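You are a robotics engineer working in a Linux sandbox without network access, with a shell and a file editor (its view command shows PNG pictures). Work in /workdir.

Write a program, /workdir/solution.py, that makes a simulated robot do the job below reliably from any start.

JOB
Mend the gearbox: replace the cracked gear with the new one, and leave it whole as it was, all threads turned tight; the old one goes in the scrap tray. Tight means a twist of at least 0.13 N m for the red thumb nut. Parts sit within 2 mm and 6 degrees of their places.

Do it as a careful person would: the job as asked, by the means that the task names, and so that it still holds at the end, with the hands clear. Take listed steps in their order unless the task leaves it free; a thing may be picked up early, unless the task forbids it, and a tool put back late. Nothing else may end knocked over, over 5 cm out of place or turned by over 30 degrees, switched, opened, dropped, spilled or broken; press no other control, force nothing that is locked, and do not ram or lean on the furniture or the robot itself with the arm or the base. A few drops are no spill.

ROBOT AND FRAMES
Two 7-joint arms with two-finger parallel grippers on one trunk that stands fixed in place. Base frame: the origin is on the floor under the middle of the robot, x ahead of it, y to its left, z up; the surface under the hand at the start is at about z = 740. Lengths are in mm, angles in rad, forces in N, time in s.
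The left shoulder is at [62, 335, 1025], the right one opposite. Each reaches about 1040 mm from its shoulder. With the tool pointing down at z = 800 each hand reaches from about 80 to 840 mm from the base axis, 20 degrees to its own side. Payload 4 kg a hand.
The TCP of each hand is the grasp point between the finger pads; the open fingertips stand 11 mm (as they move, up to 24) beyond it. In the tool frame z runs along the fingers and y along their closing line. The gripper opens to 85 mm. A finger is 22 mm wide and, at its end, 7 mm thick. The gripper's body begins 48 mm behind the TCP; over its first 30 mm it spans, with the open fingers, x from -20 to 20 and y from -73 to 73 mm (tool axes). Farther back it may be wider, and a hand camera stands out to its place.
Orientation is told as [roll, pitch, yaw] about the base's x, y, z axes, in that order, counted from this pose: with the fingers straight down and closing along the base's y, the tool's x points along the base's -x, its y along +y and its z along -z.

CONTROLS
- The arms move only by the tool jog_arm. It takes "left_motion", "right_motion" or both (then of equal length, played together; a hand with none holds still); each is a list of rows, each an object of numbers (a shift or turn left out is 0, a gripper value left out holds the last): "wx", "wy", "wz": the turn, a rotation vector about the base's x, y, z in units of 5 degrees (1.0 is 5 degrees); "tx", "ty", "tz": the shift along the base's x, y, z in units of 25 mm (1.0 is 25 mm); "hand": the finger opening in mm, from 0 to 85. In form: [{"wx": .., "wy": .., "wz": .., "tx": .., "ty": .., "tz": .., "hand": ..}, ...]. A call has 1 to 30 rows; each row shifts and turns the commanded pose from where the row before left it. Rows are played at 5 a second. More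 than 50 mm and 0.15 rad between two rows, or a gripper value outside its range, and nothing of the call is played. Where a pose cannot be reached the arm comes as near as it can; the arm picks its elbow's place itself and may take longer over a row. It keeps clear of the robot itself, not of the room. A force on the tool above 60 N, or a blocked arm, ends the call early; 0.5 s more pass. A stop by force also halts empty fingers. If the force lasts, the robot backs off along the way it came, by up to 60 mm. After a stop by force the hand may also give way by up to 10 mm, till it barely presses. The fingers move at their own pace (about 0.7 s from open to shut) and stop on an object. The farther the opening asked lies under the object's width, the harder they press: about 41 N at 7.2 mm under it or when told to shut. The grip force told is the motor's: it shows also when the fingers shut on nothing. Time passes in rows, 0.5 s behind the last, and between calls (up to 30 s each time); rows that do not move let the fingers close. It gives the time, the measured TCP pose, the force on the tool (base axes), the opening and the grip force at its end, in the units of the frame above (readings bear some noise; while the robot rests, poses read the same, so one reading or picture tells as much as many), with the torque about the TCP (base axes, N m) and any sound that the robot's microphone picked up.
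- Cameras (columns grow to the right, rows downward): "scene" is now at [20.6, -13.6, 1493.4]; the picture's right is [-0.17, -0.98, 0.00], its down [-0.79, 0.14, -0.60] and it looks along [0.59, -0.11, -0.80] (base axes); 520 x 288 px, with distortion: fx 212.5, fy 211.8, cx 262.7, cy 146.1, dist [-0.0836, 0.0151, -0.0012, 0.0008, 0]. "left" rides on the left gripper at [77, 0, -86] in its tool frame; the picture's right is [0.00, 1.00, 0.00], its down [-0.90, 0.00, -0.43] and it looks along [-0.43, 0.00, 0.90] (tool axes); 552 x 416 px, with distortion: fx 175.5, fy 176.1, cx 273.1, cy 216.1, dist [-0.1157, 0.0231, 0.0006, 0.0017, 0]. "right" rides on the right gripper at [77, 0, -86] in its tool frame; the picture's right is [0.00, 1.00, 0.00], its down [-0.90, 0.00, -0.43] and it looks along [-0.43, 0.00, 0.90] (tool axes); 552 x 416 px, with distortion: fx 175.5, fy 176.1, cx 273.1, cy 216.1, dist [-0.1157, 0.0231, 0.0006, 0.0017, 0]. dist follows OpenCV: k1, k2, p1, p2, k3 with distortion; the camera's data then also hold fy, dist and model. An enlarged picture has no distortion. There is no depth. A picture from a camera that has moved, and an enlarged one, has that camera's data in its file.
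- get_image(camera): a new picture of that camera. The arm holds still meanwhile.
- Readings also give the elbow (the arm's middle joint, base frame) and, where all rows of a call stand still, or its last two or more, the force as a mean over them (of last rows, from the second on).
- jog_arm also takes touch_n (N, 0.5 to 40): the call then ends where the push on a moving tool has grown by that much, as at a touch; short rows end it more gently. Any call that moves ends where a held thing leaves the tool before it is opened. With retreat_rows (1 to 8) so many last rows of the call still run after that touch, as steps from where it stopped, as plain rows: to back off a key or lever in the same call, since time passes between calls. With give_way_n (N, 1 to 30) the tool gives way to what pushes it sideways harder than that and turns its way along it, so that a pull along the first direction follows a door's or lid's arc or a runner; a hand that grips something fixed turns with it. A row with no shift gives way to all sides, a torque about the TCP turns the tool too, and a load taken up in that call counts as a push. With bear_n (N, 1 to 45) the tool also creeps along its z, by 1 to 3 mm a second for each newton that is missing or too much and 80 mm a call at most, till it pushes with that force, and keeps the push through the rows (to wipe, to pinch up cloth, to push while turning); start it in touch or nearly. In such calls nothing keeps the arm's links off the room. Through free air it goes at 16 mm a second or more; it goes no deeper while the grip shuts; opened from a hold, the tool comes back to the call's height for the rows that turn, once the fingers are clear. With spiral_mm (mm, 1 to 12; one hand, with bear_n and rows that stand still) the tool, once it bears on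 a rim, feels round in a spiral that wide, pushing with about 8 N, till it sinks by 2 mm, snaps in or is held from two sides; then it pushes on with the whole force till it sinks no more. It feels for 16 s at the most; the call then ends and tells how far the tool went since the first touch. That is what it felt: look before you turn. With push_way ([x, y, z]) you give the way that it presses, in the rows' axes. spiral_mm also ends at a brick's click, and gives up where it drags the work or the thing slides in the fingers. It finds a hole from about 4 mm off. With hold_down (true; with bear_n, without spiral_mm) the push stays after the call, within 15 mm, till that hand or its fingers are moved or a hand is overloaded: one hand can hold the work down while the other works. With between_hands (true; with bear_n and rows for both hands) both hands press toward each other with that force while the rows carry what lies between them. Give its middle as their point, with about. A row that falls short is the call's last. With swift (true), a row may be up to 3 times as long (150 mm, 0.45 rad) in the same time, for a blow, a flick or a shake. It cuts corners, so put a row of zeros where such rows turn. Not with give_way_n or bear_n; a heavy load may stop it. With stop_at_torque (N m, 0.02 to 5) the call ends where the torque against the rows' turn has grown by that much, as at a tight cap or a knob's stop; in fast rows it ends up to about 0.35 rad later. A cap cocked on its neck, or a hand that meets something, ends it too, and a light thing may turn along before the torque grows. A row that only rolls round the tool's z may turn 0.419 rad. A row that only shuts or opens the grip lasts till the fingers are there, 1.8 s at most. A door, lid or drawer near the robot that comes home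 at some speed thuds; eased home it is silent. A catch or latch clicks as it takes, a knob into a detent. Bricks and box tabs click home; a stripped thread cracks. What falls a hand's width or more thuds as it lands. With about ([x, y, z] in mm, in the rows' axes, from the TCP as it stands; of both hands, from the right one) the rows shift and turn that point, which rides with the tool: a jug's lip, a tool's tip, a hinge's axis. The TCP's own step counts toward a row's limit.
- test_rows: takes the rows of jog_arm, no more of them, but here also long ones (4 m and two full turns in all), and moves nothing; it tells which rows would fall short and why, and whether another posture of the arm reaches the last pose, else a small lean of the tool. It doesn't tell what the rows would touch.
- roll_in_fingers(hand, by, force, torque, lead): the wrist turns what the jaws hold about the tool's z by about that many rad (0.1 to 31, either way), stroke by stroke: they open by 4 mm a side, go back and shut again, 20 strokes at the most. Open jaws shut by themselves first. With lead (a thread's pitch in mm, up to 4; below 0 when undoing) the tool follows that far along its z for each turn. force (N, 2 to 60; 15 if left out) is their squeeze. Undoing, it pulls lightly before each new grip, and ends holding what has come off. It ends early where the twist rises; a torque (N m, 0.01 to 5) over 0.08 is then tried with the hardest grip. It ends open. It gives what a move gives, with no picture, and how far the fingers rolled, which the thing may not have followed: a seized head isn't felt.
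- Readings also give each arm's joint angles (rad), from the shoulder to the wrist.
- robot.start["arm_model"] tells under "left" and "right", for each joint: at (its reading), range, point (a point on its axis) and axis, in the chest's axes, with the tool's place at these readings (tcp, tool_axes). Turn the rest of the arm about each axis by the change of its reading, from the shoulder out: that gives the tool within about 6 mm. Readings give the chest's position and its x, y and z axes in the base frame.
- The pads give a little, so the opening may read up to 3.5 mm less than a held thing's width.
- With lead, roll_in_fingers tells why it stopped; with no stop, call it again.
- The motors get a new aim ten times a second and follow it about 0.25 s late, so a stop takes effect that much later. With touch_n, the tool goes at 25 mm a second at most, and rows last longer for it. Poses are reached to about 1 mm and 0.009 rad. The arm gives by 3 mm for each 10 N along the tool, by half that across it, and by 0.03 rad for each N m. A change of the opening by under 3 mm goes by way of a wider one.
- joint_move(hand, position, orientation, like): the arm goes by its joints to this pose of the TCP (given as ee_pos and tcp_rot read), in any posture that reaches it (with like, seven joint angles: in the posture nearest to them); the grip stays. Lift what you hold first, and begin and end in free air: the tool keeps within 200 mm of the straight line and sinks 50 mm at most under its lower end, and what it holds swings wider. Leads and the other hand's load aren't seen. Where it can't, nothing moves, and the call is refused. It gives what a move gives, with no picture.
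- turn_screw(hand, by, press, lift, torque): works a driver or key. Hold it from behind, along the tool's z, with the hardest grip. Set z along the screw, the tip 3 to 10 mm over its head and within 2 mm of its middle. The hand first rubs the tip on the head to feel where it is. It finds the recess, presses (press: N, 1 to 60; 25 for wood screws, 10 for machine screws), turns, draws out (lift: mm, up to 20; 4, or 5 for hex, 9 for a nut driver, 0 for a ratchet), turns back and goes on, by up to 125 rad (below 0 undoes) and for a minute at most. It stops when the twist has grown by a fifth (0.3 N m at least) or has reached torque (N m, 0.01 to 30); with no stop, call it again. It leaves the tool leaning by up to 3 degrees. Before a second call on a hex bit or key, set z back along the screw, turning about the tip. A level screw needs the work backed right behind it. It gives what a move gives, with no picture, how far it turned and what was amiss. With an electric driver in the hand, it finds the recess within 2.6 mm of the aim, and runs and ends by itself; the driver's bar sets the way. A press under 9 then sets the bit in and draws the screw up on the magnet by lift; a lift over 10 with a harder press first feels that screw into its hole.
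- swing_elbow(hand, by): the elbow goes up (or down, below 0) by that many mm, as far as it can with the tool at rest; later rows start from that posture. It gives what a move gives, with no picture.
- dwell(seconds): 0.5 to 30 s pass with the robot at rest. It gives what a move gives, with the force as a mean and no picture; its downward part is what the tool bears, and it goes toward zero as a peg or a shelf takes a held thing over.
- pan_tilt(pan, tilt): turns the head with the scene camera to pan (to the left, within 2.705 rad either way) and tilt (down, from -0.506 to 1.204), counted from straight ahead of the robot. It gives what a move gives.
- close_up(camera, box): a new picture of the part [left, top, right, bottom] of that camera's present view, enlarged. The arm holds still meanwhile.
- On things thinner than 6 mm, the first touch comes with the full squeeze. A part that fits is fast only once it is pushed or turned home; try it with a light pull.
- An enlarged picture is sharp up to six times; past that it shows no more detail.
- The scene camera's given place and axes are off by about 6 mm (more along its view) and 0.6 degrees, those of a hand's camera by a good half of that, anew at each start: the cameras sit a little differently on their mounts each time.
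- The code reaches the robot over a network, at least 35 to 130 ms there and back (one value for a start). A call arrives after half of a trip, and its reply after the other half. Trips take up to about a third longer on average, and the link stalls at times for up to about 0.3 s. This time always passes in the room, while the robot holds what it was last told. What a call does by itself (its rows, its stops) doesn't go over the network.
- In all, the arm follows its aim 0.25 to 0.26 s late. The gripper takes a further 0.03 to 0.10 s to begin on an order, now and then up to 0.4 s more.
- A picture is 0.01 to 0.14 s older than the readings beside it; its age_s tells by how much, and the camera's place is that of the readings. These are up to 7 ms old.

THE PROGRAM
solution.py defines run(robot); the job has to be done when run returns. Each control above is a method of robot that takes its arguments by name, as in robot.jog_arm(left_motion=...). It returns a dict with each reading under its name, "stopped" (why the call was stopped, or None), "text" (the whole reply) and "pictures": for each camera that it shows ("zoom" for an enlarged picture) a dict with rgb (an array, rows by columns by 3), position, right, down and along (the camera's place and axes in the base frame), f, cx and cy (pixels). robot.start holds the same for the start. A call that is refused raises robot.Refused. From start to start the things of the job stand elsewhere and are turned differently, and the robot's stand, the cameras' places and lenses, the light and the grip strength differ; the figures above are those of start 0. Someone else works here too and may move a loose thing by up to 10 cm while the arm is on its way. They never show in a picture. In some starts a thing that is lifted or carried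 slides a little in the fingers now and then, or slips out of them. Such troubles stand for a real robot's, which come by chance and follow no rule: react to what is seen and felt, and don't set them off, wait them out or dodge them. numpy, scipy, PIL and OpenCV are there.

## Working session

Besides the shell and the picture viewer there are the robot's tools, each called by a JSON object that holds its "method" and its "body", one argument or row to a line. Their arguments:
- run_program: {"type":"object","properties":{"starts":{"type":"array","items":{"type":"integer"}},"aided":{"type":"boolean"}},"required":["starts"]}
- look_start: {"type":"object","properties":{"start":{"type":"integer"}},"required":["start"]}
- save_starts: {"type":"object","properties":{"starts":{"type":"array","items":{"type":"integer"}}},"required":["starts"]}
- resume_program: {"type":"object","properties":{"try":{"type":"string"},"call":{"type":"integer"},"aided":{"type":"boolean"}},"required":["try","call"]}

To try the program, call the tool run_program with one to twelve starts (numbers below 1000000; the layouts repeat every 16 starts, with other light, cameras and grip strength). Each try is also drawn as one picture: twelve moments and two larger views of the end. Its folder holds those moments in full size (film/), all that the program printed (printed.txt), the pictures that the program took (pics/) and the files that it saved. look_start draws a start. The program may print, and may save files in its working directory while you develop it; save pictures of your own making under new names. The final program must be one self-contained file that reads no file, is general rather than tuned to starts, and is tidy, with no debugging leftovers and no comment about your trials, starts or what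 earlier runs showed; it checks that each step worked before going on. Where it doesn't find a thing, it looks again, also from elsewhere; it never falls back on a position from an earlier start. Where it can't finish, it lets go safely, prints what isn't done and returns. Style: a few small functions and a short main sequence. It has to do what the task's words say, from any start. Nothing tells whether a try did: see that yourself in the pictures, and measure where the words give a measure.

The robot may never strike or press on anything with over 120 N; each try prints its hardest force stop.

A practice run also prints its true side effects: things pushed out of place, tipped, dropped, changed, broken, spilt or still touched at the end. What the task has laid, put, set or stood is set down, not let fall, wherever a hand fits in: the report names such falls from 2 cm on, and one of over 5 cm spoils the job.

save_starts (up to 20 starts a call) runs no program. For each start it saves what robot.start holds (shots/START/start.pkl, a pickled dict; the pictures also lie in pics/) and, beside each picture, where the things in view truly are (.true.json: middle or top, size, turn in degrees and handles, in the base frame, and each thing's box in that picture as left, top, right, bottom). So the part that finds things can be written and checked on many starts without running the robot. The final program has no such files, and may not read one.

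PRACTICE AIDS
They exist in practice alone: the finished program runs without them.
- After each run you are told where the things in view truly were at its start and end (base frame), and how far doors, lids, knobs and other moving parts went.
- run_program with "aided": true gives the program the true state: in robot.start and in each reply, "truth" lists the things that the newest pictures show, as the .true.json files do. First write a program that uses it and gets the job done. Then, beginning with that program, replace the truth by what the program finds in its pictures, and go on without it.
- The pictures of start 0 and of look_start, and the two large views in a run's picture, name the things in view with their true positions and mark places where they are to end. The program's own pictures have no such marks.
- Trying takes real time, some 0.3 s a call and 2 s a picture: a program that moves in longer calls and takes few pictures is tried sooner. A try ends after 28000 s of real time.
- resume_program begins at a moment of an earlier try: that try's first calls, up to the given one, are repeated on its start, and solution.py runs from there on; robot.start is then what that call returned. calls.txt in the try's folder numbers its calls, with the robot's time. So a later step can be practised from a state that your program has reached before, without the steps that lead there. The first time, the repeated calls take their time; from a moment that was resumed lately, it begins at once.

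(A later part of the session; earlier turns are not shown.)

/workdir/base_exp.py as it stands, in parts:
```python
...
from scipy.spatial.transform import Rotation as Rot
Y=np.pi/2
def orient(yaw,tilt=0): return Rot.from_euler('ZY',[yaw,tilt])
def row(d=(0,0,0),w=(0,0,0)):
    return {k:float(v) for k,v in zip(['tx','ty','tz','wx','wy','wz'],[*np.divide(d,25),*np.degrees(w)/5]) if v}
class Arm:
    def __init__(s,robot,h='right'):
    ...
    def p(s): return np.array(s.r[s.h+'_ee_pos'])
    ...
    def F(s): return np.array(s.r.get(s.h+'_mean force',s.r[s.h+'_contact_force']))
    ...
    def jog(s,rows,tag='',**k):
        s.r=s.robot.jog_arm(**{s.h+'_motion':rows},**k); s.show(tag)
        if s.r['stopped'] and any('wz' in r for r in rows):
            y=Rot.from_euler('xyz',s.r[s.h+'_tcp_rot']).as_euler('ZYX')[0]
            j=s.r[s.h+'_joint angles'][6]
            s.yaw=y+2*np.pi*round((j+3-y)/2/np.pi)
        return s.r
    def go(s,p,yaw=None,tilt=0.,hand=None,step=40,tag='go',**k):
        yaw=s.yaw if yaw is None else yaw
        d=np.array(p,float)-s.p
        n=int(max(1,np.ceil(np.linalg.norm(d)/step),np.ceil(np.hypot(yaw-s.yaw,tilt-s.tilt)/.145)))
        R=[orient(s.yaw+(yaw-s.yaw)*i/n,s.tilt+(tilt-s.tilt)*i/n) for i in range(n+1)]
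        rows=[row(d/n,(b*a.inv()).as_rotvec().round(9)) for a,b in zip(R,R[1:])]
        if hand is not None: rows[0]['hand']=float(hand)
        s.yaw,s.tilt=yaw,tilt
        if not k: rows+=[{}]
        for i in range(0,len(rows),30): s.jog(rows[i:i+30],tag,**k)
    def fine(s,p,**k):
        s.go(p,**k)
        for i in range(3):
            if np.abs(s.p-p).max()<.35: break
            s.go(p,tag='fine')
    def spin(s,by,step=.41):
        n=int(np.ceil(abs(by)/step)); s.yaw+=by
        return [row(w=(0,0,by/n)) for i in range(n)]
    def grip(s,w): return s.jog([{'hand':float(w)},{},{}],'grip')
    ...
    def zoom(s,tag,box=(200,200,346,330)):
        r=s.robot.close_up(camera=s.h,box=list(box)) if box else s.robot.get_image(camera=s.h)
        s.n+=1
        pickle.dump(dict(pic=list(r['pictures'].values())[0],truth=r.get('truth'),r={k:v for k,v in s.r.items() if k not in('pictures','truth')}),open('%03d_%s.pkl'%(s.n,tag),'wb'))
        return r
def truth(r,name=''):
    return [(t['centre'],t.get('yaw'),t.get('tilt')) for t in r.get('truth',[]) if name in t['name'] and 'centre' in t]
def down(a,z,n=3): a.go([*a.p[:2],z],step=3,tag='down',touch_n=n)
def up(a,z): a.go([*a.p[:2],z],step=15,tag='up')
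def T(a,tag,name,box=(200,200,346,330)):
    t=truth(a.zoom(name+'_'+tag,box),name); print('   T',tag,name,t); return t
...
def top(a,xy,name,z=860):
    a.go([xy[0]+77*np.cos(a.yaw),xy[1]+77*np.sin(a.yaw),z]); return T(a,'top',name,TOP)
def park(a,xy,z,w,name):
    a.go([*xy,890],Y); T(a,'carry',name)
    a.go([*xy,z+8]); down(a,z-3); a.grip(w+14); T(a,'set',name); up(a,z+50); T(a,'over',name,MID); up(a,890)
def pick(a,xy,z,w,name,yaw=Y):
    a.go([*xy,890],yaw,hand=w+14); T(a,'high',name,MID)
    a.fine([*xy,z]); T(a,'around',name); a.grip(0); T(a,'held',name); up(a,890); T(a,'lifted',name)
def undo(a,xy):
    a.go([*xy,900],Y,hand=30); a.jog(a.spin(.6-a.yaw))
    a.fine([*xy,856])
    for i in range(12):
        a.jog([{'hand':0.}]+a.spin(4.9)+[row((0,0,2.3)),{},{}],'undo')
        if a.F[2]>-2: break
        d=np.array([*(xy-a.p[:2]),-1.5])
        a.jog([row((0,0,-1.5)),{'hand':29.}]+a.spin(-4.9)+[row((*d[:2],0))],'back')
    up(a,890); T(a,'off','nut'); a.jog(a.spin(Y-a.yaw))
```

```bash
cd /workdir; python3 - <<'E'
s=open('base_exp.py').read()
s=s.replace("Y=np.pi/2\n","Y=np.pi/2\nLOG=open('log.txt','w',buffering=1)\nimport builtins\ndef print(*a): builtins.print(*a,file=LOG)\n")
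s=s.replace("""        n=int(max(1,np.ceil(np.linalg.norm(d)/step)""","""        m=Rot.from_euler('xyz',s.r[s.h+'_tcp_rot'])
        fix=(orient(s.yaw,s.tilt)*m.inv()).as_rotvec()
        if np.linalg.norm(fix)>.02: s.jog([row(w=fix/3)]*3,'level')
        n=int(max(1,np.ceil(np.linalg.norm(d)/step)""")
s=s[:s.index('def undo')]+'''
def undo(a,xy):
    a.go([*xy,900],Y,hand=30); a.jog(a.spin(.6-a.yaw))
    a.fine([*xy,856])
    for i in range(18):
        a.jog([{'hand':0.}]+a.spin(3.25)+[row((0,0,4.)),{},{}],'undo')
        if a.F[2]>-2: break
        d=np.array([*(xy-a.p[:2]),-1.5])
        a.jog([row((0,0,-3.5)),{'hand':29.}]+a.spin(-3.25)+[row((*d[:2],0))],'back')
    up(a,890); T(a,'off','nut'); a.jog(a.spin(Y-a.yaw))
    assert a.w>15
def fit(a,xy,z,w,name,entry):
    a.go([*a.p[:2],890],Y); a.go([*xy,890]); a.fine([*xy,entry+4]); T(a,'aim',name)
    down(a,z-3,4); T(a,'in',name)
    if a.p[2]>entry-4 and a.p[2]>z+2:
        a.jog([{}]*3,'spiral',bear_n=6,spiral_mm=3); T(a,'spiral',name)
        down(a,z-3,4)
    for k in (1,-1,1):
        if a.p[2]<z+1.5: break
        a.jog(a.spin(.3*k,.03),'mesh',bear_n=4); T(a,'mesh',name)
        down(a,z-3,4)
    assert a.p[2]<z+1.5
    a.grip(w+12); T(a,'fitted',name); up(a,890); T(a,'fitted_high',name,MID)
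def screw(a,xy):
    a.go([*xy,890],Y); a.jog(a.spin(3.85-a.yaw)); a.fine([*xy,870]); T(a,'aim','nut')
    down(a,858,4); T(a,'in','nut')
    for i in range(18):
        a.jog([{'hand':0.}]+a.spin(-3.25)+[{},{}],'screw',stop_at_torque=.08)
        if a.r['stopped']: break
        if i<2: T(a,'screw','nut')
        d=np.array([*(xy-a.p[:2])])
        a.jog([{'hand':29.}]+a.spin(3.25)+[row((*d[:2],-.52))],'back')
    T(a,'snug','nut')
    a.jog([{},{},{}],'rest')
    a.jog(a.spin(-.5,.02),'tight',stop_at_torque=.1)
    a.jog([{},{},{}],'rest'); T(a,'tight','nut')
    a.grip(30); up(a,890); a.jog(a.spin(Y-a.yaw))
'''
s=s.replace("a.grip(0); T(a,'held',name); up(a,890); T(a,'lifted',name)","a.grip(0); T(a,'held',name); up(a,890); T(a,'lifted',name); assert abs(a.w-w)<4 and not a.r['stopped']")
open('base_exp.py','w').write(s)
E
cat base_exp.py - > solution.py <<'E'
def run(robot):
    try: job(robot)
    except AssertionError: builtins.print('bail')
def job(robot):
    a=Arm(robot); L=Arm(robot,'left')
    c=np.array(truth(robot.start,'bridge')[0][0][:2])
    L.go([380,420,1120],0)
    a.r=L.r
    a.go([*(c+[-20,-100]),1090],Y/2); a.zoom('survey',None)
    a.go([*(c+[-60,-170]),1050],0); a.zoom('survey',None)
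    a.go([*(c+[-60,120]),1050],0); a.zoom('survey',None)
    for yaw,tilt,off,z in ((.2,0,77,930),(.2,0,10,930),(Y,0,77,930),(Y,0,0,940),(Y,.35,0,940),(Y,-.35,20,940),(2.9,0,30,950)):
        a.go([c[0]+off*np.cos(yaw),c[1]+off*np.sin(yaw),z],yaw,tilt); a.zoom('cal',(113,20,433,290))
    P={}
    def parked(name,xy,z=860):
        t=top(a,c+xy,name,z); up(a,890)
        return np.array(min((x[0][:2] for x in t),key=lambda p:np.linalg.norm(p-c-xy),default=c+xy))
    for y,xy in ((-102,(-105,130)),(102,(-105,190))):
        undo(a,c+[0,y]); park(a,c+xy,766,20,'nut'); P[y]=parked('nut',xy)
    pick(a,c,847.5,24,'bar'); park(a,c+(-190,150),765.5,24,'bar'); P['bar']=parked('bar',(-190,150),900)
    pick(a,c+(0,-4.2),830.5,12,'sleeve'); park(a,c+(-105,250),767.5,12,'sleeve'); P['sleeve']=parked('sleeve',(-105,250))
    pick(a,c+(0,-42.5),829.5,20,'green'); park(a,c+(-105,60),774.5,20,'green'); P['green']=parked('green',(-105,60))
    a.go([*(c+[-60,-170]),1050],0); r=a.zoom('survey',None)
    tray=truth(r,'tray')[0][0][:2]
    pick(a,c+(0,-4.2),818.5,28,'crack'); top(a,c,'crack',890); park(a,tray,777.5,28,'crack'); top(a,tray,'crack',890)
    a.go([*(c+[-60,-170]),1050],0); r=a.zoom('survey',None)
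    new=truth(r,'new')[0][0][:2]
    new=top(a,new,'new',880)[0][0][:2]
    pick(a,new,773.5,28,'new',0.); fit(a,c+(0,-4.2),818.5,28,'new',861)
    pick(a,P['green'],774.5,20,'green'); fit(a,c+(0,-42.5),829.5,20,'green',863)
    pick(a,P['sleeve'],767.5,12,'sleeve'); fit(a,c+(0,-4.2),830.5,12,'sleeve',856)
    pick(a,P['bar'],765.5,24,'bar'); fit(a,c,847.5,24,'bar',864)
    for y in (-102,102):
        pick(a,P[y],766,20,'nut'); screw(a,c+[0,y])
    a.go([*(c+[-60,0]),950],0.2); a.zoom('end',(113,20,433,290))
E
```

```text
(no output)
```

{"method": "run_program", "body": {
  "starts": [0,2,9,5],
  "aided": true
}}

```text
start 0: the program ran to its end; ended at 175 s after 82 calls; force stops 0; side effects: none; picture: runs/008_start0/film.png
truly, at the start (base frame, mm): white gear middle [584.0, -26.0, 799.0], turned -90.0 degrees; new gear middle [476.0, -207.0, 749.0], turned 113.0 degrees; green gear middle [584.0, -103.0, 808.0], turned -90.0 degrees; bridge bar middle [584.0, -60.0, 826.0], turned -90.0 degrees; red thumb nut middle [584.0, 42.0, 836.0], turned -90.0 degrees; red thumb nut middle [584.0, -162.0, 836.0], turned -90.0 degrees; cracked gear middle [584.0, -64.0, 794.0], turned -90.0 degrees; scrap tray top [609.0, -295.0, 744.0], turned -94.0 degrees; scrap tray middle [609.0, -295.0, 754.0], turned -94.0 degrees; motor pinion middle [584.0, 12.0, 781.0], turned to 0.0 degrees (shut 0.0, open 360.0)
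truly, at the end (base frame, mm): white gear middle [584.0, -26.0, 799.0], turned -90.0 degrees; new gear middle [476.0, -207.0, 749.0], turned 113.0 degrees; green gear middle [584.0, -103.0, 808.0], turned -90.0 degrees; bridge bar middle [584.0, -60.0, 826.0], turned -90.0 degrees; red thumb nut middle [584.0, 42.0, 839.0], turned 153.0 degrees; red thumb nut middle [584.0, -162.0, 840.0], turned -149.0 degrees; cracked gear middle [584.0, -64.0, 794.0], turned -90.0 degrees; scrap tray top [609.0, -295.0, 744.0], turned -94.0 degrees; motor pinion middle [584.0, 12.0, 781.0], turned to 0.0 degrees (shut 0.0, open 360.0); gearbox leaflet middle [869.0, -71.0, 873.0], turned -78.0 degrees; scrap tray middle [609.0, -295.0, 754.0], turned -94.0 degrees; black plug middle [550.0, 367.0, 745.0], turned -90.0 degrees; black lead middle [442.0, 412.0, 743.0]; blue lead middle [442.0, 572.0, 743.0]; black plug middle [550.0, 457.0, 745.0], turned -90.0 degrees; blue plug middle [550.0, 527.0, 745.0], turned -90.0 degrees
truly, parts that move: motor pinion turns from 0 (shut) to 360 (open) degrees: 0 at the start, 0 to 0 on the way, 0 at the end
bail

start 2: the program ran to its end; ended at 82 s after 42 calls; force stops 0; side effects: none; picture: runs/008_start2/film.png
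truly, at the start (base frame, mm): white gear middle [484.0, -26.0, 799.0], turned -90.0 degrees; new gear middle [363.0, -300.0, 749.0], turned 60.0 degrees; green gear middle [484.0, -103.0, 808.0], turned -90.0 degrees; bridge bar middle [484.0, -60.0, 826.0], turned -90.0 degrees; red thumb nut middle [484.0, 42.0, 836.0], turned -90.0 degrees; red thumb nut middle [484.0, -162.0, 836.0], turned -90.0 degrees; cracked gear middle [484.0, -64.0, 794.0], turned -90.0 degrees; scrap tray top [509.0, -295.0, 744.0], turned -94.0 degrees; scrap tray middle [509.0, -295.0, 754.0], turned -94.0 degrees; gearbox leaflet middle [638.0, 68.0, 873.0], turned -89.0 degrees; motor pinion middle [484.0, 12.0, 781.0], turned to 0.0 degrees (shut 0.0, open 360.0)
truly, at the end (base frame, mm): white gear middle [484.0, -26.0, 799.0], turned -90.0 degrees; new gear middle [363.0, -300.0, 749.0], turned 60.0 degrees; green gear middle [484.0, -103.0, 808.0], turned -90.0 degrees; bridge bar middle [484.0, -60.0, 826.0], turned -90.0 degrees; red thumb nut middle [484.0, 42.0, 836.0], turned -90.0 degrees; red thumb nut middle [484.0, -162.0, 839.0], turned 108.0 degrees; cracked gear middle [484.0, -64.0, 794.0], turned -90.0 degrees; scrap tray top [509.0, -295.0, 744.0], turned -94.0 degrees; motor pinion middle [484.0, 12.0, 781.0], turned to 0.0 degrees (shut 0.0, open 360.0); scrap tray middle [509.0, -295.0, 754.0], turned -94.0 degrees; gearbox leaflet middle [638.0, 68.0, 873.0], turned -89.0 degrees; black lead middle [342.0, 412.0, 743.0]; black plug middle [450.0, 457.0, 745.0], turned -90.0 degrees; black plug middle [450.0, 367.0, 745.0], turned -90.0 degrees; blue plug middle [450.0, 527.0, 745.0], turned -90.0 degrees; motor stand middle [599.0, 447.0, 806.0], turned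 -90.0 degrees
truly, parts that move: motor pinion turns from 0 (shut) to 360 (open) degrees: 0 at the start, 0 to 0 on the way, 0 at the end
bail

start 9: the program ran to its end; ended at 112 s after 49 calls; force stops 0; side effects: none; picture: runs/008_start9/film.png
truly, at the start (base frame, mm): white gear middle [484.0, -26.0, 799.0], turned -90.0 degrees; new gear middle [313.0, -275.0, 749.0], turned 164.0 degrees; green gear middle [484.0, -103.0, 808.0], turned -90.0 degrees; bridge bar middle [484.0, -60.0, 826.0], turned -90.0 degrees; red thumb nut middle [484.0, 42.0, 836.0], turned -90.0 degrees; red thumb nut middle [484.0, -162.0, 836.0], turned -90.0 degrees; cracked gear middle [484.0, -64.0, 794.0], turned -90.0 degrees; scrap tray top [483.0, -282.0, 744.0], turned -85.0 degrees; scrap tray middle [483.0, -282.0, 754.0], turned -85.0 degrees; motor pinion middle [484.0, 12.0, 781.0], turned to 0.0 degrees (shut 0.0, open 360.0); gearbox leaflet middle [707.0, -141.0, 873.0], turned -80.0 degrees
truly, at the end (base frame, mm): white gear middle [484.0, -26.0, 799.0], turned -90.0 degrees; new gear middle [313.0, -275.0, 749.0], turned 164.0 degrees; green gear middle [484.0, -103.0, 808.0], turned -90.0 degrees; bridge bar middle [484.0, -60.0, 826.0], turned -90.0 degrees; red thumb nut middle [484.0, 42.0, 836.0], turned -90.0 degrees; red thumb nut middle [484.0, -162.0, 839.0], turned 143.0 degrees; cracked gear middle [484.0, -64.0, 794.0], turned -90.0 degrees; scrap tray top [483.0, -282.0, 744.0], turned -85.0 degrees; scrap tray middle [483.0, -282.0, 754.0], turned -85.0 degrees; motor pinion middle [484.0, 12.0, 781.0], turned to 0.0 degrees (shut 0.0, open 360.0); gearbox leaflet middle [707.0, -141.0, 873.0], turned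 -80.0 degrees; black lead middle [342.0, 412.0, 743.0]; black plug middle [450.0, 457.0, 745.0], turned -90.0 degrees; black plug middle [450.0, 367.0, 745.0], turned -90.0 degrees; blue plug middle [450.0, 527.0, 745.0], turned -90.0 degrees; motor stand middle [599.0, 447.0, 806.0], turned -90.0 degrees
truly, parts that move: motor pinion turns from 0 (shut) to 360 (open) degrees: 0 at the start, 0 to 0 on the way, 0 at the end
bail

start 5: the program ran to its end; ended at 98 s after 46 calls; force stops 0; side effects: none; picture: runs/008_start5/film.png
truly, at the start (base frame, mm): white gear middle [584.0, -26.0, 799.0], turned -90.0 degrees; new gear middle [460.0, -314.0, 749.0], turned 75.0 degrees; green gear middle [584.0, -102.0, 808.0], turned -90.0 degrees; bridge bar middle [584.0, -60.0, 826.0], turned -90.0 degrees; red thumb nut middle [584.0, 42.0, 836.0], turned -90.0 degrees; red thumb nut middle [584.0, -162.0, 836.0], turned -90.0 degrees; cracked gear middle [584.0, -64.0, 794.0], turned -90.0 degrees; scrap tray top [584.0, -267.0, 744.0], turned -165.0 degrees; scrap tray middle [584.0, -267.0, 754.0], turned -165.0 degrees; motor pinion middle [584.0, 12.0, 781.0], turned to 0.0 degrees (shut 0.0, open 360.0)
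truly, at the end (base frame, mm): white gear middle [584.0, -26.0, 799.0], turned -90.0 degrees; new gear middle [460.0, -314.0, 749.0], turned 75.0 degrees; green gear middle [584.0, -102.0, 808.0], turned -90.0 degrees; bridge bar middle [584.0, -60.0, 826.0], turned -90.0 degrees; red thumb nut middle [584.0, 42.0, 836.0], turned -90.0 degrees; red thumb nut middle [584.0, -162.0, 838.0], turned 51.0 degrees; cracked gear middle [584.0, -64.0, 794.0], turned -90.0 degrees; scrap tray top [584.0, -267.0, 744.0], turned -165.0 degrees; scrap tray middle [584.0, -267.0, 754.0], turned -165.0 degrees; motor pinion middle [584.0, 12.0, 781.0], turned to 0.0 degrees (shut 0.0, open 360.0); gearbox leaflet middle [858.0, -67.0, 873.0], turned -81.0 degrees; black lead middle [441.0, 412.0, 743.0]; blue lead middle [442.0, 572.0, 743.0]; black plug middle [550.0, 457.0, 745.0], turned -90.0 degrees; black plug middle [550.0, 367.0, 745.0], turned -90.0 degrees; blue plug middle [550.0, 527.0, 745.0], turned -90.0 degrees
truly, parts that move: motor pinion turns from 0 (shut) to 360 (open) degrees: 0 at the start, 0 to 0 on the way, 0 at the end
bail
```

```bash
cd /workdir; ls runs/008_start0 | head -5; for i in 0 2 9 5; do echo == $i; tail -4 runs/008_start$i/log.txt | cut -c1-230; done
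```

```text
001_survey.pkl
002_survey.pkl
003_survey.pkl
004_cal.pkl
005_cal.pkl
== 0
level 172.4 [579.5, 20.7, 859.2] [-0.002, -0.002, 2.141] F [ 0.7 -2.5  0.4] M [0.0, -0.01, -0.01] w 0.0 32.0 j7 -1.457 el [ 316 -115 1278] ['stops so far: 1']
up 173.9 [579.0, 21.6, 889.8] [-0.002, -0.003, 2.143] F [ 0.6 -0.1 -0.2] M [-0.03, 0.02, -0.05] w 0.0 31.6 j7 -1.464 el [ 313 -122 1290] ['stops so far: 1']
   T off nut [([584.0, 42.0, 839.0], 153.0, 0), ([584.0, -162.0, 840.0], -149.0, 0)]
 175.1 [579.3, 21.6, 889.9] [-0.002, -0.005, 1.571] F [ 0.5 -0.7  0.5] M [0.02, -0.01, -0.01] w 0.0 31.4 j7 -1.833 el [ 284  -65 1265] ['stops so far: 1']
== 2
level 78.7 [478.1, -166.8, 859.2] [0.003, 0.004, -2.433] F [-22.5 -17.4   1.1] M [-0.29, 0.48, -0.01] w 17.8 38.8 j7 -0.389 el [ 356 -417 1313] 
up 80.2 [492.8, -154.6, 897.0] [0.0, 0.058, -2.431] F [-0.5  0.   0.2] M [-0.01, 0.02, -0.02] w 0.1 29.1 j7 -0.34 el [ 334 -419 1329] ['stopped in row 4 (right hand): the held thing left the tool; the commanded pose is now the mea
   T off nut [([484.0, 42.0, 836.0], -90.0, 0), ([484.0, -162.0, 839.0], 108.0, 0)]
 82.5 [492.5, -153.6, 896.5] [0.002, 0.056, 1.569] F [-0.2  0.7  0.3] M [0.02, 0.0, 0.03] w 0.1 29.2 j7 -1.627 el [ 226 -149 1364] 
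== 9
undo 107.8 [468.7, -175.7, 865.9] [0.002, -0.002, -2.429] F [-2.7 -2.3 -1.6] M [-0.07, 0.09, -0.02] w 0.1 38.6 j7 -0.365 el [ 341 -422 1324] 
up 109.1 [469.0, -174.4, 890.2] [0.0, 0.001, -2.433] F [-0.8  1.4 -0.3] M [-0.01, -0.02, -0.01] w 0.1 39.3 j7 -0.332 el [ 328 -422 1336] 
   T off nut [([484.0, 42.0, 836.0], -90.0, 0), ([484.0, -162.0, 839.0], 143.0, 0)]
 111.5 [468.6, -173.8, 889.6] [0.0, -0.005, 1.572] F [-0.1 -0.7  0. ] M [0.02, 0.0, 0.02] w 0.1 38.3 j7 -1.534 el [ 214 -173 1383] 
== 5
undo 94.7 [565.8, -179.0, 863.2] [-0.002, -0.007, -2.433] F [-0.1  0.3  0.2] M [-0.02, 0.01, 0.0] w 0.0 31.5 j7 -0.255 el [ 401 -429 1254] ['hardest press of base, trunk or arm so far: 48 N', 'stops so far: 1']
up 95.9 [565.5, -179.3, 889.9] [-0.002, -0.007, -2.435] F [ 0.   0.2 -0.8] M [0.01, 0.04, 0.01] w 0.0 31.6 j7 -0.229 el [ 386 -425 1266] ['hardest press of base, trunk or arm so far: 48 N', 'stops so far: 1']
   T off nut [([584.0, 42.0, 836.0], -90.0, 0), ([584.0, -162.0, 838.0], 51.0, 0)]
 98.2 [565.0, -178.5, 890.3] [-0.003, -0.011, 1.571] F [ 0.1 -0.2  0.5] M [0.0, 0.05, -0.03] w 0.0 31.1 j7 -1.527 el [ 283 -179 1348] ['hardest press of base, trunk or arm so far: 48 N', 'stops so far: 1']
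```

```bash
cd /workdir; grep -E '^(undo|back|level)' runs/008_start2/log.txt | cut -c1-250; echo;  grep -E '^(undo|back|level)' runs/008_start0/log.txt | cut -c1-130 | head -28
```

```text
undo 32.9 [483.9, -162.1, 856.6] [0.005, 0.0, -2.428] F [ 3.   0.5 -8.6] M [-0.06, -0.21, -0.03] w 18.9 38.6 j7 -0.044 el [ 311 -334 1364] 
back 36.7 [483.4, -160.4, 856.5] [-0.002, -0.004, 0.597] F [ 0.4  0.1 -0.2] M [-0.01, 0.01, 0.0] w 28.8 0.1 j7 -2.091 el [ 219  -36 1282] 
undo 40.8 [483.7, -162.2, 857.3] [0.004, -0.003, -2.43] F [-1.7 -0.9 -7.7] M [0.01, -0.07, -0.04] w 18.5 38.8 j7 -0.374 el [ 359 -411 1312] 
back 44.3 [484.2, -160.4, 857.0] [-0.002, -0.007, 0.597] F [0.5 0.5 0.1] M [0.0, 0.01, -0.01] w 29.2 0.1 j7 -2.093 el [ 220  -40 1284] 
undo 48.2 [483.5, -162.1, 857.4] [0.002, -0.007, -2.431] F [ 0.4 -2.5 -7.8] M [-0.03, -0.09, -0.02] w 18.3 39.1 j7 -0.372 el [ 357 -406 1310] 
back 51.7 [484.1, -159.5, 857.9] [0.002, -0.003, 0.597] F [-0.1 -0.1  0.1] M [0.05, 0.02, 0.0] w 29.3 0.2 j7 -2.096 el [ 218  -39 1286] 
undo 55.6 [483.3, -162.4, 858.3] [0.003, -0.009, -2.423] F [-1.7 -2.9 -6.8] M [-0.14, -0.03, 0.02] w 18.4 39.2 j7 -0.368 el [ 359 -411 1312] 
back 59.1 [485.3, -159.1, 858.1] [0.003, -0.005, 0.601] F [-0.3  0.5  0.7] M [-0.01, -0.04, 0.0] w 29.5 0.1 j7 -2.093 el [ 220  -39 1283] 
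undo 63.0 [482.4, -163.4, 858.9] [0.002, -0.014, -2.424] F [-4.8 -5.3 -5.3] M [-0.17, 0.09, 0.01] w 18.7 38.2 j7 -0.367 el [ 356 -410 1311] 
back 66.5 [487.4, -158.2, 858.5] [-0.002, -0.005, 0.599] F [-0.2  0.8  0.8] M [0.0, -0.02, 0.01] w 29.3 0.2 j7 -2.105 el [ 220  -41 1285] 
undo 70.2 [481.1, -164.6, 859.0] [0.004, -0.024, -2.424] F [-11.   -9.6  -4.8] M [-0.34, 0.14, -0.01] w 17.9 39.0 j7 -0.37 el [ 361 -410 1305] 
back 73.7 [490.8, -155.9, 859.4] [-0.002, -0.005, 0.599] F [ 0.1 -0.2 -0.6] M [0.01, 0.01, -0.01] w 29.2 0.1 j7 -2.115 el [ 220  -38 1283] 
undo 77.6 [478.4, -166.6, 859.6] [0.0, -0.047, -2.429] F [-21.6 -17.   -1. ] M [-0.32, 0.45, 0.01] w 17.8 38.2 j7 -0.367 el [ 363 -409 1308] 
level 78.7 [478.1, -166.8, 859.2] [0.003, 0.004, -2.433] F [-22.5 -17.4   1.1] M [-0.29, 0.48, -0.01] w 17.8 38.8 j7 -0.389 el [ 356 -417 1313] 

undo 38.5 [583.6, -162.3, 855.6] [0.0, -0.005, -2.422] F [ 2.   2.7 -7.4] M [-0.01, -0.18, -0.01] w 19.3 40.7 j7 0.005 el [ 377 -3
back 42.5 [584.3, -161.9, 856.6] [0.0, -0.005, 0.601] F [1.3 0.1 0.2] M [0.0, 0.01, 0.01] w 28.9 0.0 j7 -2.258 el [ 296  -87 1269]
undo 46.5 [583.9, -162.4, 856.9] [0.0, -0.004, -2.431] F [-0.8  0.9 -7.6] M [0.0, 0.09, 0.02] w 18.3 40.8 j7 -0.297 el [ 424 -428 
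back 50.2 [584.2, -160.2, 856.6] [0.0, 0.0, 0.6] F [-0.6 -0.7  0.4] M [0.01, -0.02, -0.01] w 29.1 0.1 j7 -2.269 el [ 300  -86 1271
undo 54.0 [583.9, -162.4, 857.0] [0.002, -0.007, -2.431] F [-1.5 -1.2 -9.3] M [-0.05, -0.11, 0.02] w 17.9 40.5 j7 -0.295 el [ 423 
back 57.6 [583.8, -160.5, 857.1] [0.002, -0.009, 0.6] F [-0.4  0.   0.5] M [0.03, 0.01, 0.0] w 29.2 0.2 j7 -2.257 el [ 296  -84 12
undo 61.7 [583.6, -162.5, 857.5] [-0.002, -0.009, -2.429] F [-3.6 -0.5 -7.5] M [-0.15, -0.02, -0.03] w 18.5 40.6 j7 -0.297 el [ 42
back 65.3 [584.2, -159.6, 857.9] [0.0, -0.007, 0.6] F [-0.1  0.5  0. ] M [0.02, -0.05, 0.01] w 29.3 0.1 j7 -2.26 el [ 296  -82 127
undo 69.3 [582.7, -162.7, 858.4] [0.007, -0.012, -2.43] F [-4.4 -4.4 -5. ] M [-0.22, 0.09, 0.01] w 18.4 40.4 j7 -0.295 el [ 422 -4
back 73.0 [585.9, -158.9, 858.2] [0.005, -0.004, 0.597] F [0.5 0.8 1.2] M [-0.03, 0.0, -0.02] w 29.3 0.0 j7 -2.258 el [ 297  -84 1
undo 76.8 [582.5, -163.5, 858.5] [0.0, -0.014, -2.424] F [-10.8  -5.8  -4.6] M [-0.25, 0.17, 0.01] w 18.0 41.1 j7 -0.283 el [ 420 
back 80.5 [587.0, -157.7, 858.3] [0.0, -0.007, 0.602] F [-0.4  0.  -0.3] M [0.02, 0.03, 0.0] w 29.1 0.0 j7 -2.257 el [ 298  -80 12
undo 84.3 [580.9, -164.5, 858.7] [0.005, -0.031, -2.43] F [-18.1 -12.   -3.5] M [-0.27, 0.38, 0.01] w 18.1 41.1 j7 -0.286 el [ 424
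back 88.0 [590.5, -155.3, 859.2] [-0.002, -0.004, 0.601] F [ 0.6  0.3 -0.2] M [0.02, 0.01, 0.01] w 29.1 0.1 j7 -2.276 el [ 301  -8
undo 91.8 [579.2, -166.2, 859.4] [0.003, -0.045, -2.428] F [-25.2 -16.9   1. ] M [-0.29, 0.44, 0.04] w 18.1 41.0 j7 -0.276 el [ 42
level 93.0 [578.9, -166.6, 859.2] [-0.004, -0.008, -2.435] F [-24.1 -15.9   0.2] M [-0.42, 0.54, 0.06] w 18.1 41.3 j7 -0.295 el [ 
level 98.6 [583.7, -155.3, 859.4] [-0.009, -0.005, 1.573] F [ 9.8 14.2 -0.9] M [0.41, -0.26, 0.08] w 18.1 40.8 j7 -1.616 el [ 310 
undo 123.5 [584.5, 42.3, 856.3] [-0.001, 0.005, -2.424] F [ 2.   1.4 -7.9] M [-0.06, -0.13, 0.02] w 19.3 40.5 j7 -0.34 el [ 433 -2
back 127.6 [582.8, 42.2, 855.7] [-0.009, 0.004, 0.606] F [ 0.8 -0.2  0.4] M [-0.01, 0.04, 0.04] w 29.6 0.0 j7 -2.69 el [ 270   -8 
undo 131.9 [584.4, 42.1, 857.5] [-0.002, 0.007, -2.421] F [ 2.9  0.4 -5.2] M [0.04, -0.18, 0.03] w 18.6 41.2 j7 -0.33 el [ 430 -23
back 135.8 [582.4, 42.0, 857.5] [-0.011, 0.002, 0.606] F [-0.5 -0.2  0.1] M [-0.01, 0.01, 0.0] w 29.2 0.1 j7 -2.679 el [ 271   -5 
undo 140.1 [584.7, 42.6, 858.1] [-0.005, 0.01, -2.423] F [ 4.9  2.1 -7.6] M [0.05, -0.22, 0.0] w 17.8 40.9 j7 -0.319 el [ 429 -231
back 144.0 [581.4, 41.7, 858.2] [-0.007, 0.002, 0.609] F [ 0.2 -0.5  0.1] M [0.03, 0.01, 0.01] w 29.0 0.0 j7 -2.665 el [ 272   -2 
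undo 148.3 [585.5, 43.0, 858.5] [-0.009, 0.014, -2.424] F [ 7.   3.2 -7.4] M [0.13, -0.09, -0.01] w 17.8 40.5 j7 -0.307 el [ 422 -
back 152.2 [579.6, 40.6, 858.2] [-0.01, 0.003, 0.604] F [-0.2  0.3  0.6] M [0.02, 0.01, 0.02] w 29.4 0.0 j7 -2.658 el [ 267    6 1
undo 156.5 [586.6, 44.1, 859.1] [-0.005, 0.025, -2.421] F [13.4  9.2 -7.9] M [0.25, -0.36, 0.03] w 18.0 40.9 j7 -0.307 el [ 422 -2
back 160.3 [577.7, 38.8, 858.6] [-0.007, 0.005, 0.604] F [0.3 0.1 0.1] M [-0.01, 0.0, -0.01] w 29.1 0.2 j7 -2.641 el [ 263    4 11
undo 164.6 [589.2, 46.0, 859.8] [-0.008, 0.045, -2.429] F [24.8 18.6 -6.6] M [0.36, -0.46, 0.05] w 18.1 41.0 j7 -0.305 el [ 422 -2
```

```bash
cd /workdir; python3 - <<'E'
s=open('solution.py').read()
s=s.replace("""        a.jog([{'hand':0.}]+a.spin(3.25)+[row((0,0,4.)),{},{}],'undo')
        if a.F[2]>-2: break
        d=np.array([*(xy-a.p[:2]),-1.5])
        a.jog([row((0,0,-3.5)),{'hand':29.}]+a.spin(-3.25)+[row((*d[:2],0))],'back')
""","""        a.jog([row((*(xy-a.p[:2])*.8,0)),{'hand':0.}]+a.spin(2.4)+[row((0,0,4.)),{},{}],'undo')
        if a.F[2]>-2: break
        a.jog([row((0,0,-3.62)),{'hand':29.}]+a.spin(-2.4),'back')
""").replace("range(18)","range(24)").replace("a.spin(.6-a.yaw)","a.spin(.4-a.yaw)")
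s=s.replace("a.spin(3.85-a.yaw)","a.spin(2.8-a.yaw)")
s=s.replace("""        a.jog([{'hand':0.}]+a.spin(-3.25)+[{},{}],'screw',stop_at_torque=.08)""","""        a.jog([row((*(xy-a.p[:2])*.8*(i>0),0)),{'hand':0.}]+a.spin(-2.4)+[{},{}],'screw',stop_at_torque=.08)""")
s=s.replace("""        d=np.array([*(xy-a.p[:2])])
        a.jog([{'hand':29.}]+a.spin(3.25)+[row((*d[:2],-.52))],'back')""","""        a.jog([{'hand':29.}]+a.spin(2.4)+[row((0,0,-.38))],'back')""")
open('solution.py','w').write(s)
E
```

```text
(no output)
```

{"method": "run_program", "body": {
  "starts": [0,2,9],
  "aided": true
}}

```text
start 0: the program ran to its end; ended at 779 s after 444 calls; force stops 0; side effects: none; picture: runs/009_start0/film.png
truly, at the start (base frame, mm): white gear middle [584.0, -26.0, 799.0], turned -90.0 degrees; new gear middle [476.0, -207.0, 749.0], turned 113.0 degrees; green gear middle [584.0, -103.0, 808.0], turned -90.0 degrees; bridge bar middle [584.0, -60.0, 826.0], turned -90.0 degrees; red thumb nut middle [584.0, 42.0, 836.0], turned -90.0 degrees; red thumb nut middle [584.0, -162.0, 836.0], turned -90.0 degrees; cracked gear middle [584.0, -64.0, 794.0], turned -90.0 degrees; scrap tray top [609.0, -295.0, 744.0], turned -94.0 degrees; scrap tray middle [609.0, -295.0, 754.0], turned -94.0 degrees; motor pinion middle [584.0, 12.0, 781.0], turned to 0.0 degrees (shut 0.0, open 360.0)
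truly, at the end (base frame, mm): white gear middle [584.0, -26.0, 799.0], turned -91.0 degrees; new gear middle [584.0, -64.0, 794.0], turned -156.0 degrees; green gear middle [584.0, -103.0, 808.0], turned -90.0 degrees; brass sleeve middle [584.0, -64.0, 812.0], turned -90.0 degrees; bridge bar middle [584.0, -60.0, 826.0], turned -90.0 degrees; red thumb nut middle [584.0, 42.0, 836.0], turned -95.0 degrees; red thumb nut middle [584.0, -162.0, 836.0], turned -106.0 degrees; cracked gear middle [609.0, -297.0, 753.0], turned -90.0 degrees; scrap tray top [609.0, -295.0, 744.0], turned -94.0 degrees; motor pinion middle [584.0, 12.0, 781.0], turned to 0.0 degrees (shut 0.0, open 360.0); scrap tray middle [609.0, -295.0, 754.0], turned -94.0 degrees; gearbox leaflet middle [869.0, -71.0, 873.0], turned -78.0 degrees; black lead middle [442.0, 412.0, 743.0]; blue lead middle [442.0, 572.0, 743.0]; black plug middle [550.0, 457.0, 745.0], turned -90.0 degrees; black plug middle [550.0, 367.0, 745.0], turned -90.0 degrees
truly, parts that move: motor pinion turns from 0 (shut) to 360 (open) degrees: 0 at the start, 0 to 0 on the way, 0 at the end

start 2: the program ran to its end; ended at 384 s after 235 calls; force stops 0; side effects: none; picture: runs/009_start2/film.png
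truly, at the start (base frame, mm): white gear middle [484.0, -26.0, 799.0], turned -90.0 degrees; new gear middle [363.0, -300.0, 749.0], turned 60.0 degrees; green gear middle [484.0, -103.0, 808.0], turned -90.0 degrees; bridge bar middle [484.0, -60.0, 826.0], turned -90.0 degrees; red thumb nut middle [484.0, 42.0, 836.0], turned -90.0 degrees; red thumb nut middle [484.0, -162.0, 836.0], turned -90.0 degrees; cracked gear middle [484.0, -64.0, 794.0], turned -90.0 degrees; scrap tray top [509.0, -295.0, 744.0], turned -94.0 degrees; scrap tray middle [509.0, -295.0, 754.0], turned -94.0 degrees; gearbox leaflet middle [638.0, 68.0, 873.0], turned -89.0 degrees; motor pinion middle [484.0, 12.0, 781.0], turned to 0.0 degrees (shut 0.0, open 360.0)
truly, at the end (base frame, mm): white gear middle [484.0, -26.0, 799.0], turned -90.0 degrees; new gear middle [373.0, -313.0, 749.0], turned 58.0 degrees; green gear middle [380.0, -1.0, 753.0], turned -90.0 degrees; brass sleeve middle [379.0, 191.0, 749.0], turned -90.0 degrees; bridge bar middle [296.0, 90.0, 744.0], turned -90.0 degrees; red thumb nut middle [380.0, 132.0, 746.0], turned -155.0 degrees; red thumb nut middle [379.0, 70.0, 746.0], turned -156.0 degrees; cracked gear middle [510.0, -293.0, 753.0], turned -90.0 degrees; scrap tray top [509.0, -295.0, 744.0], turned -94.0 degrees; scrap tray middle [509.0, -295.0, 754.0], turned -94.0 degrees; motor pinion middle [484.0, 12.0, 781.0], turned to 0.0 degrees (shut 0.0, open 360.0); black lead middle [342.0, 412.0, 743.0]; black plug middle [450.0, 457.0, 745.0], turned -90.0 degrees; black plug middle [450.0, 367.0, 745.0], turned -90.0 degrees; blue plug middle [450.0, 527.0, 745.0], turned -90.0 degrees; motor stand middle [599.0, 447.0, 806.0], turned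 -90.0 degrees
truly, parts that move: motor pinion turns from 0 (shut) to 360 (open) degrees: 0 at the start, 0 to 0 on the way, 0 at the end
bail

start 9: the program ran to its end; ended at 760 s after 436 calls; force stops 0; side effects: none; picture: runs/009_start9/film.png
truly, at the start (base frame, mm): white gear middle [484.0, -26.0, 799.0], turned -90.0 degrees; new gear middle [313.0, -275.0, 749.0], turned 164.0 degrees; green gear middle [484.0, -103.0, 808.0], turned -90.0 degrees; bridge bar middle [484.0, -60.0, 826.0], turned -90.0 degrees; red thumb nut middle [484.0, 42.0, 836.0], turned -90.0 degrees; red thumb nut middle [484.0, -162.0, 836.0], turned -90.0 degrees; cracked gear middle [484.0, -64.0, 794.0], turned -90.0 degrees; scrap tray top [483.0, -282.0, 744.0], turned -85.0 degrees; scrap tray middle [483.0, -282.0, 754.0], turned -85.0 degrees; motor pinion middle [484.0, 12.0, 781.0], turned to 0.0 degrees (shut 0.0, open 360.0); gearbox leaflet middle [707.0, -141.0, 873.0], turned -80.0 degrees
truly, at the end (base frame, mm): white gear middle [484.0, -26.0, 800.0], turned -116.0 degrees; new gear middle [484.0, -65.0, 794.0], turned -89.0 degrees; green gear middle [484.0, -103.0, 808.0], turned -90.0 degrees; brass sleeve middle [484.0, -65.0, 812.0], turned -73.0 degrees; bridge bar middle [483.0, -60.0, 826.0], turned -90.0 degrees; red thumb nut middle [484.0, 42.0, 837.0], turned 3.0 degrees; red thumb nut middle [484.0, -162.0, 837.0], turned -68.0 degrees; cracked gear middle [485.0, -281.0, 753.0], turned -90.0 degrees; scrap tray top [483.0, -282.0, 744.0], turned -85.0 degrees; motor pinion middle [484.0, 12.0, 781.0], turned to 52.7 degrees (shut 0.0, open 360.0); scrap tray middle [483.0, -282.0, 754.0], turned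 -85.0 degrees; gearbox leaflet middle [707.0, -141.0, 873.0], turned -80.0 degrees; black lead middle [342.0, 412.0, 743.0]; black plug middle [450.0, 457.0, 745.0], turned -90.0 degrees; black plug middle [450.0, 367.0, 745.0], turned -90.0 degrees; blue plug middle [450.0, 527.0, 745.0], turned -90.0 degrees
truly, parts that move: motor pinion turns from 0 (shut) to 360 (open) degrees: 0 at the start, 0 to 52.7 on the way, 52.7 at the end
```

```bash
cd /workdir; for i in 0 2 9; do echo == $i; tail -4 runs/009_start$i/log.txt | cut -c1-200; done
```

```text
== 0
grip 772.5 [583.8, 42.0, 854.8] [0.002, -0.004, 0.316] F [-0.1  0.1  0. ] M [-0.01, -0.01, -0.01] w 29.9 0.0 j7 -2.929 el [ 271    5 1166] 
up 773.9 [583.8, 41.7, 889.6] [0.0, -0.004, 0.316] F [-0.4 -0.6  0.4] M [0.0, -0.02, 0.02] w 29.9 0.1 j7 -2.958 el [ 274   -4 1185] 
 775.5 [583.9, 42.2, 890.1] [-0.002, 0.002, 1.576] F [ 0.6 -0.3  0.2] M [0.01, -0.02, 0.0] w 29.9 0.1 j7 -2.0 el [ 309  -93 1269] 
go 778.4 [524.0, -60.0, 950.1] [-0.003, -0.005, 0.203] F [ 0.2 -0.2  0. ] M [-0.02, -0.01, 0.03] w 29.9 0.0 j7 -3.051 el [ 220  -98 1337] 
== 2
grip 381.7 [364.0, -297.9, 781.3] [0.007, -0.012, 0.0] F [-0.5  3.1 15.3] M [0.04, -0.14, 0.0] w 0.0 23.0 j7 -2.107 el [ 261 -144 1346] 
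   T held new [([373.0, -313.0, 749.0], 58.0, 0)]
up 384.1 [363.0, -300.3, 883.1] [0.0, -0.003, -0.002] F [ 0.   0.2 -0.1] M [-0.01, 0.03, 0.0] w 0.0 23.2 j7 -2.482 el [ 167 -156 1394] 
   T lifted new [([373.0, -313.0, 749.0], 58.0, 0)]
== 9
grip 754.7 [483.9, 42.4, 854.9] [0.002, -0.016, 2.028] F [ 0.2  0.  -0.2] M [0.0, 0.01, 0.01] w 29.8 0.0 j7 -1.768 el [ 277 -132 1330] 
up 756.1 [483.8, 42.3, 890.0] [0.0, -0.016, 2.028] F [ 0.5 -0.4 -0.1] M [0.02, -0.04, 0.0] w 29.8 0.0 j7 -1.772 el [ 270 -141 1339] 
 757.1 [483.6, 42.3, 889.7] [0.002, -0.016, 1.574] F [-0.6 -0.3  0. ] M [-0.02, 0.01, -0.02] w 29.8 0.0 j7 -2.162 el [ 259 -129 1339] 
go 760.0 [422.3, -59.3, 949.8] [-0.001, -0.018, 0.202] F [ 0.  -0.2  0.5] M [-0.01, -0.03, -0.01] w 29.8 0.0 j7 -3.061 el [ 127 -102 1372] 
```

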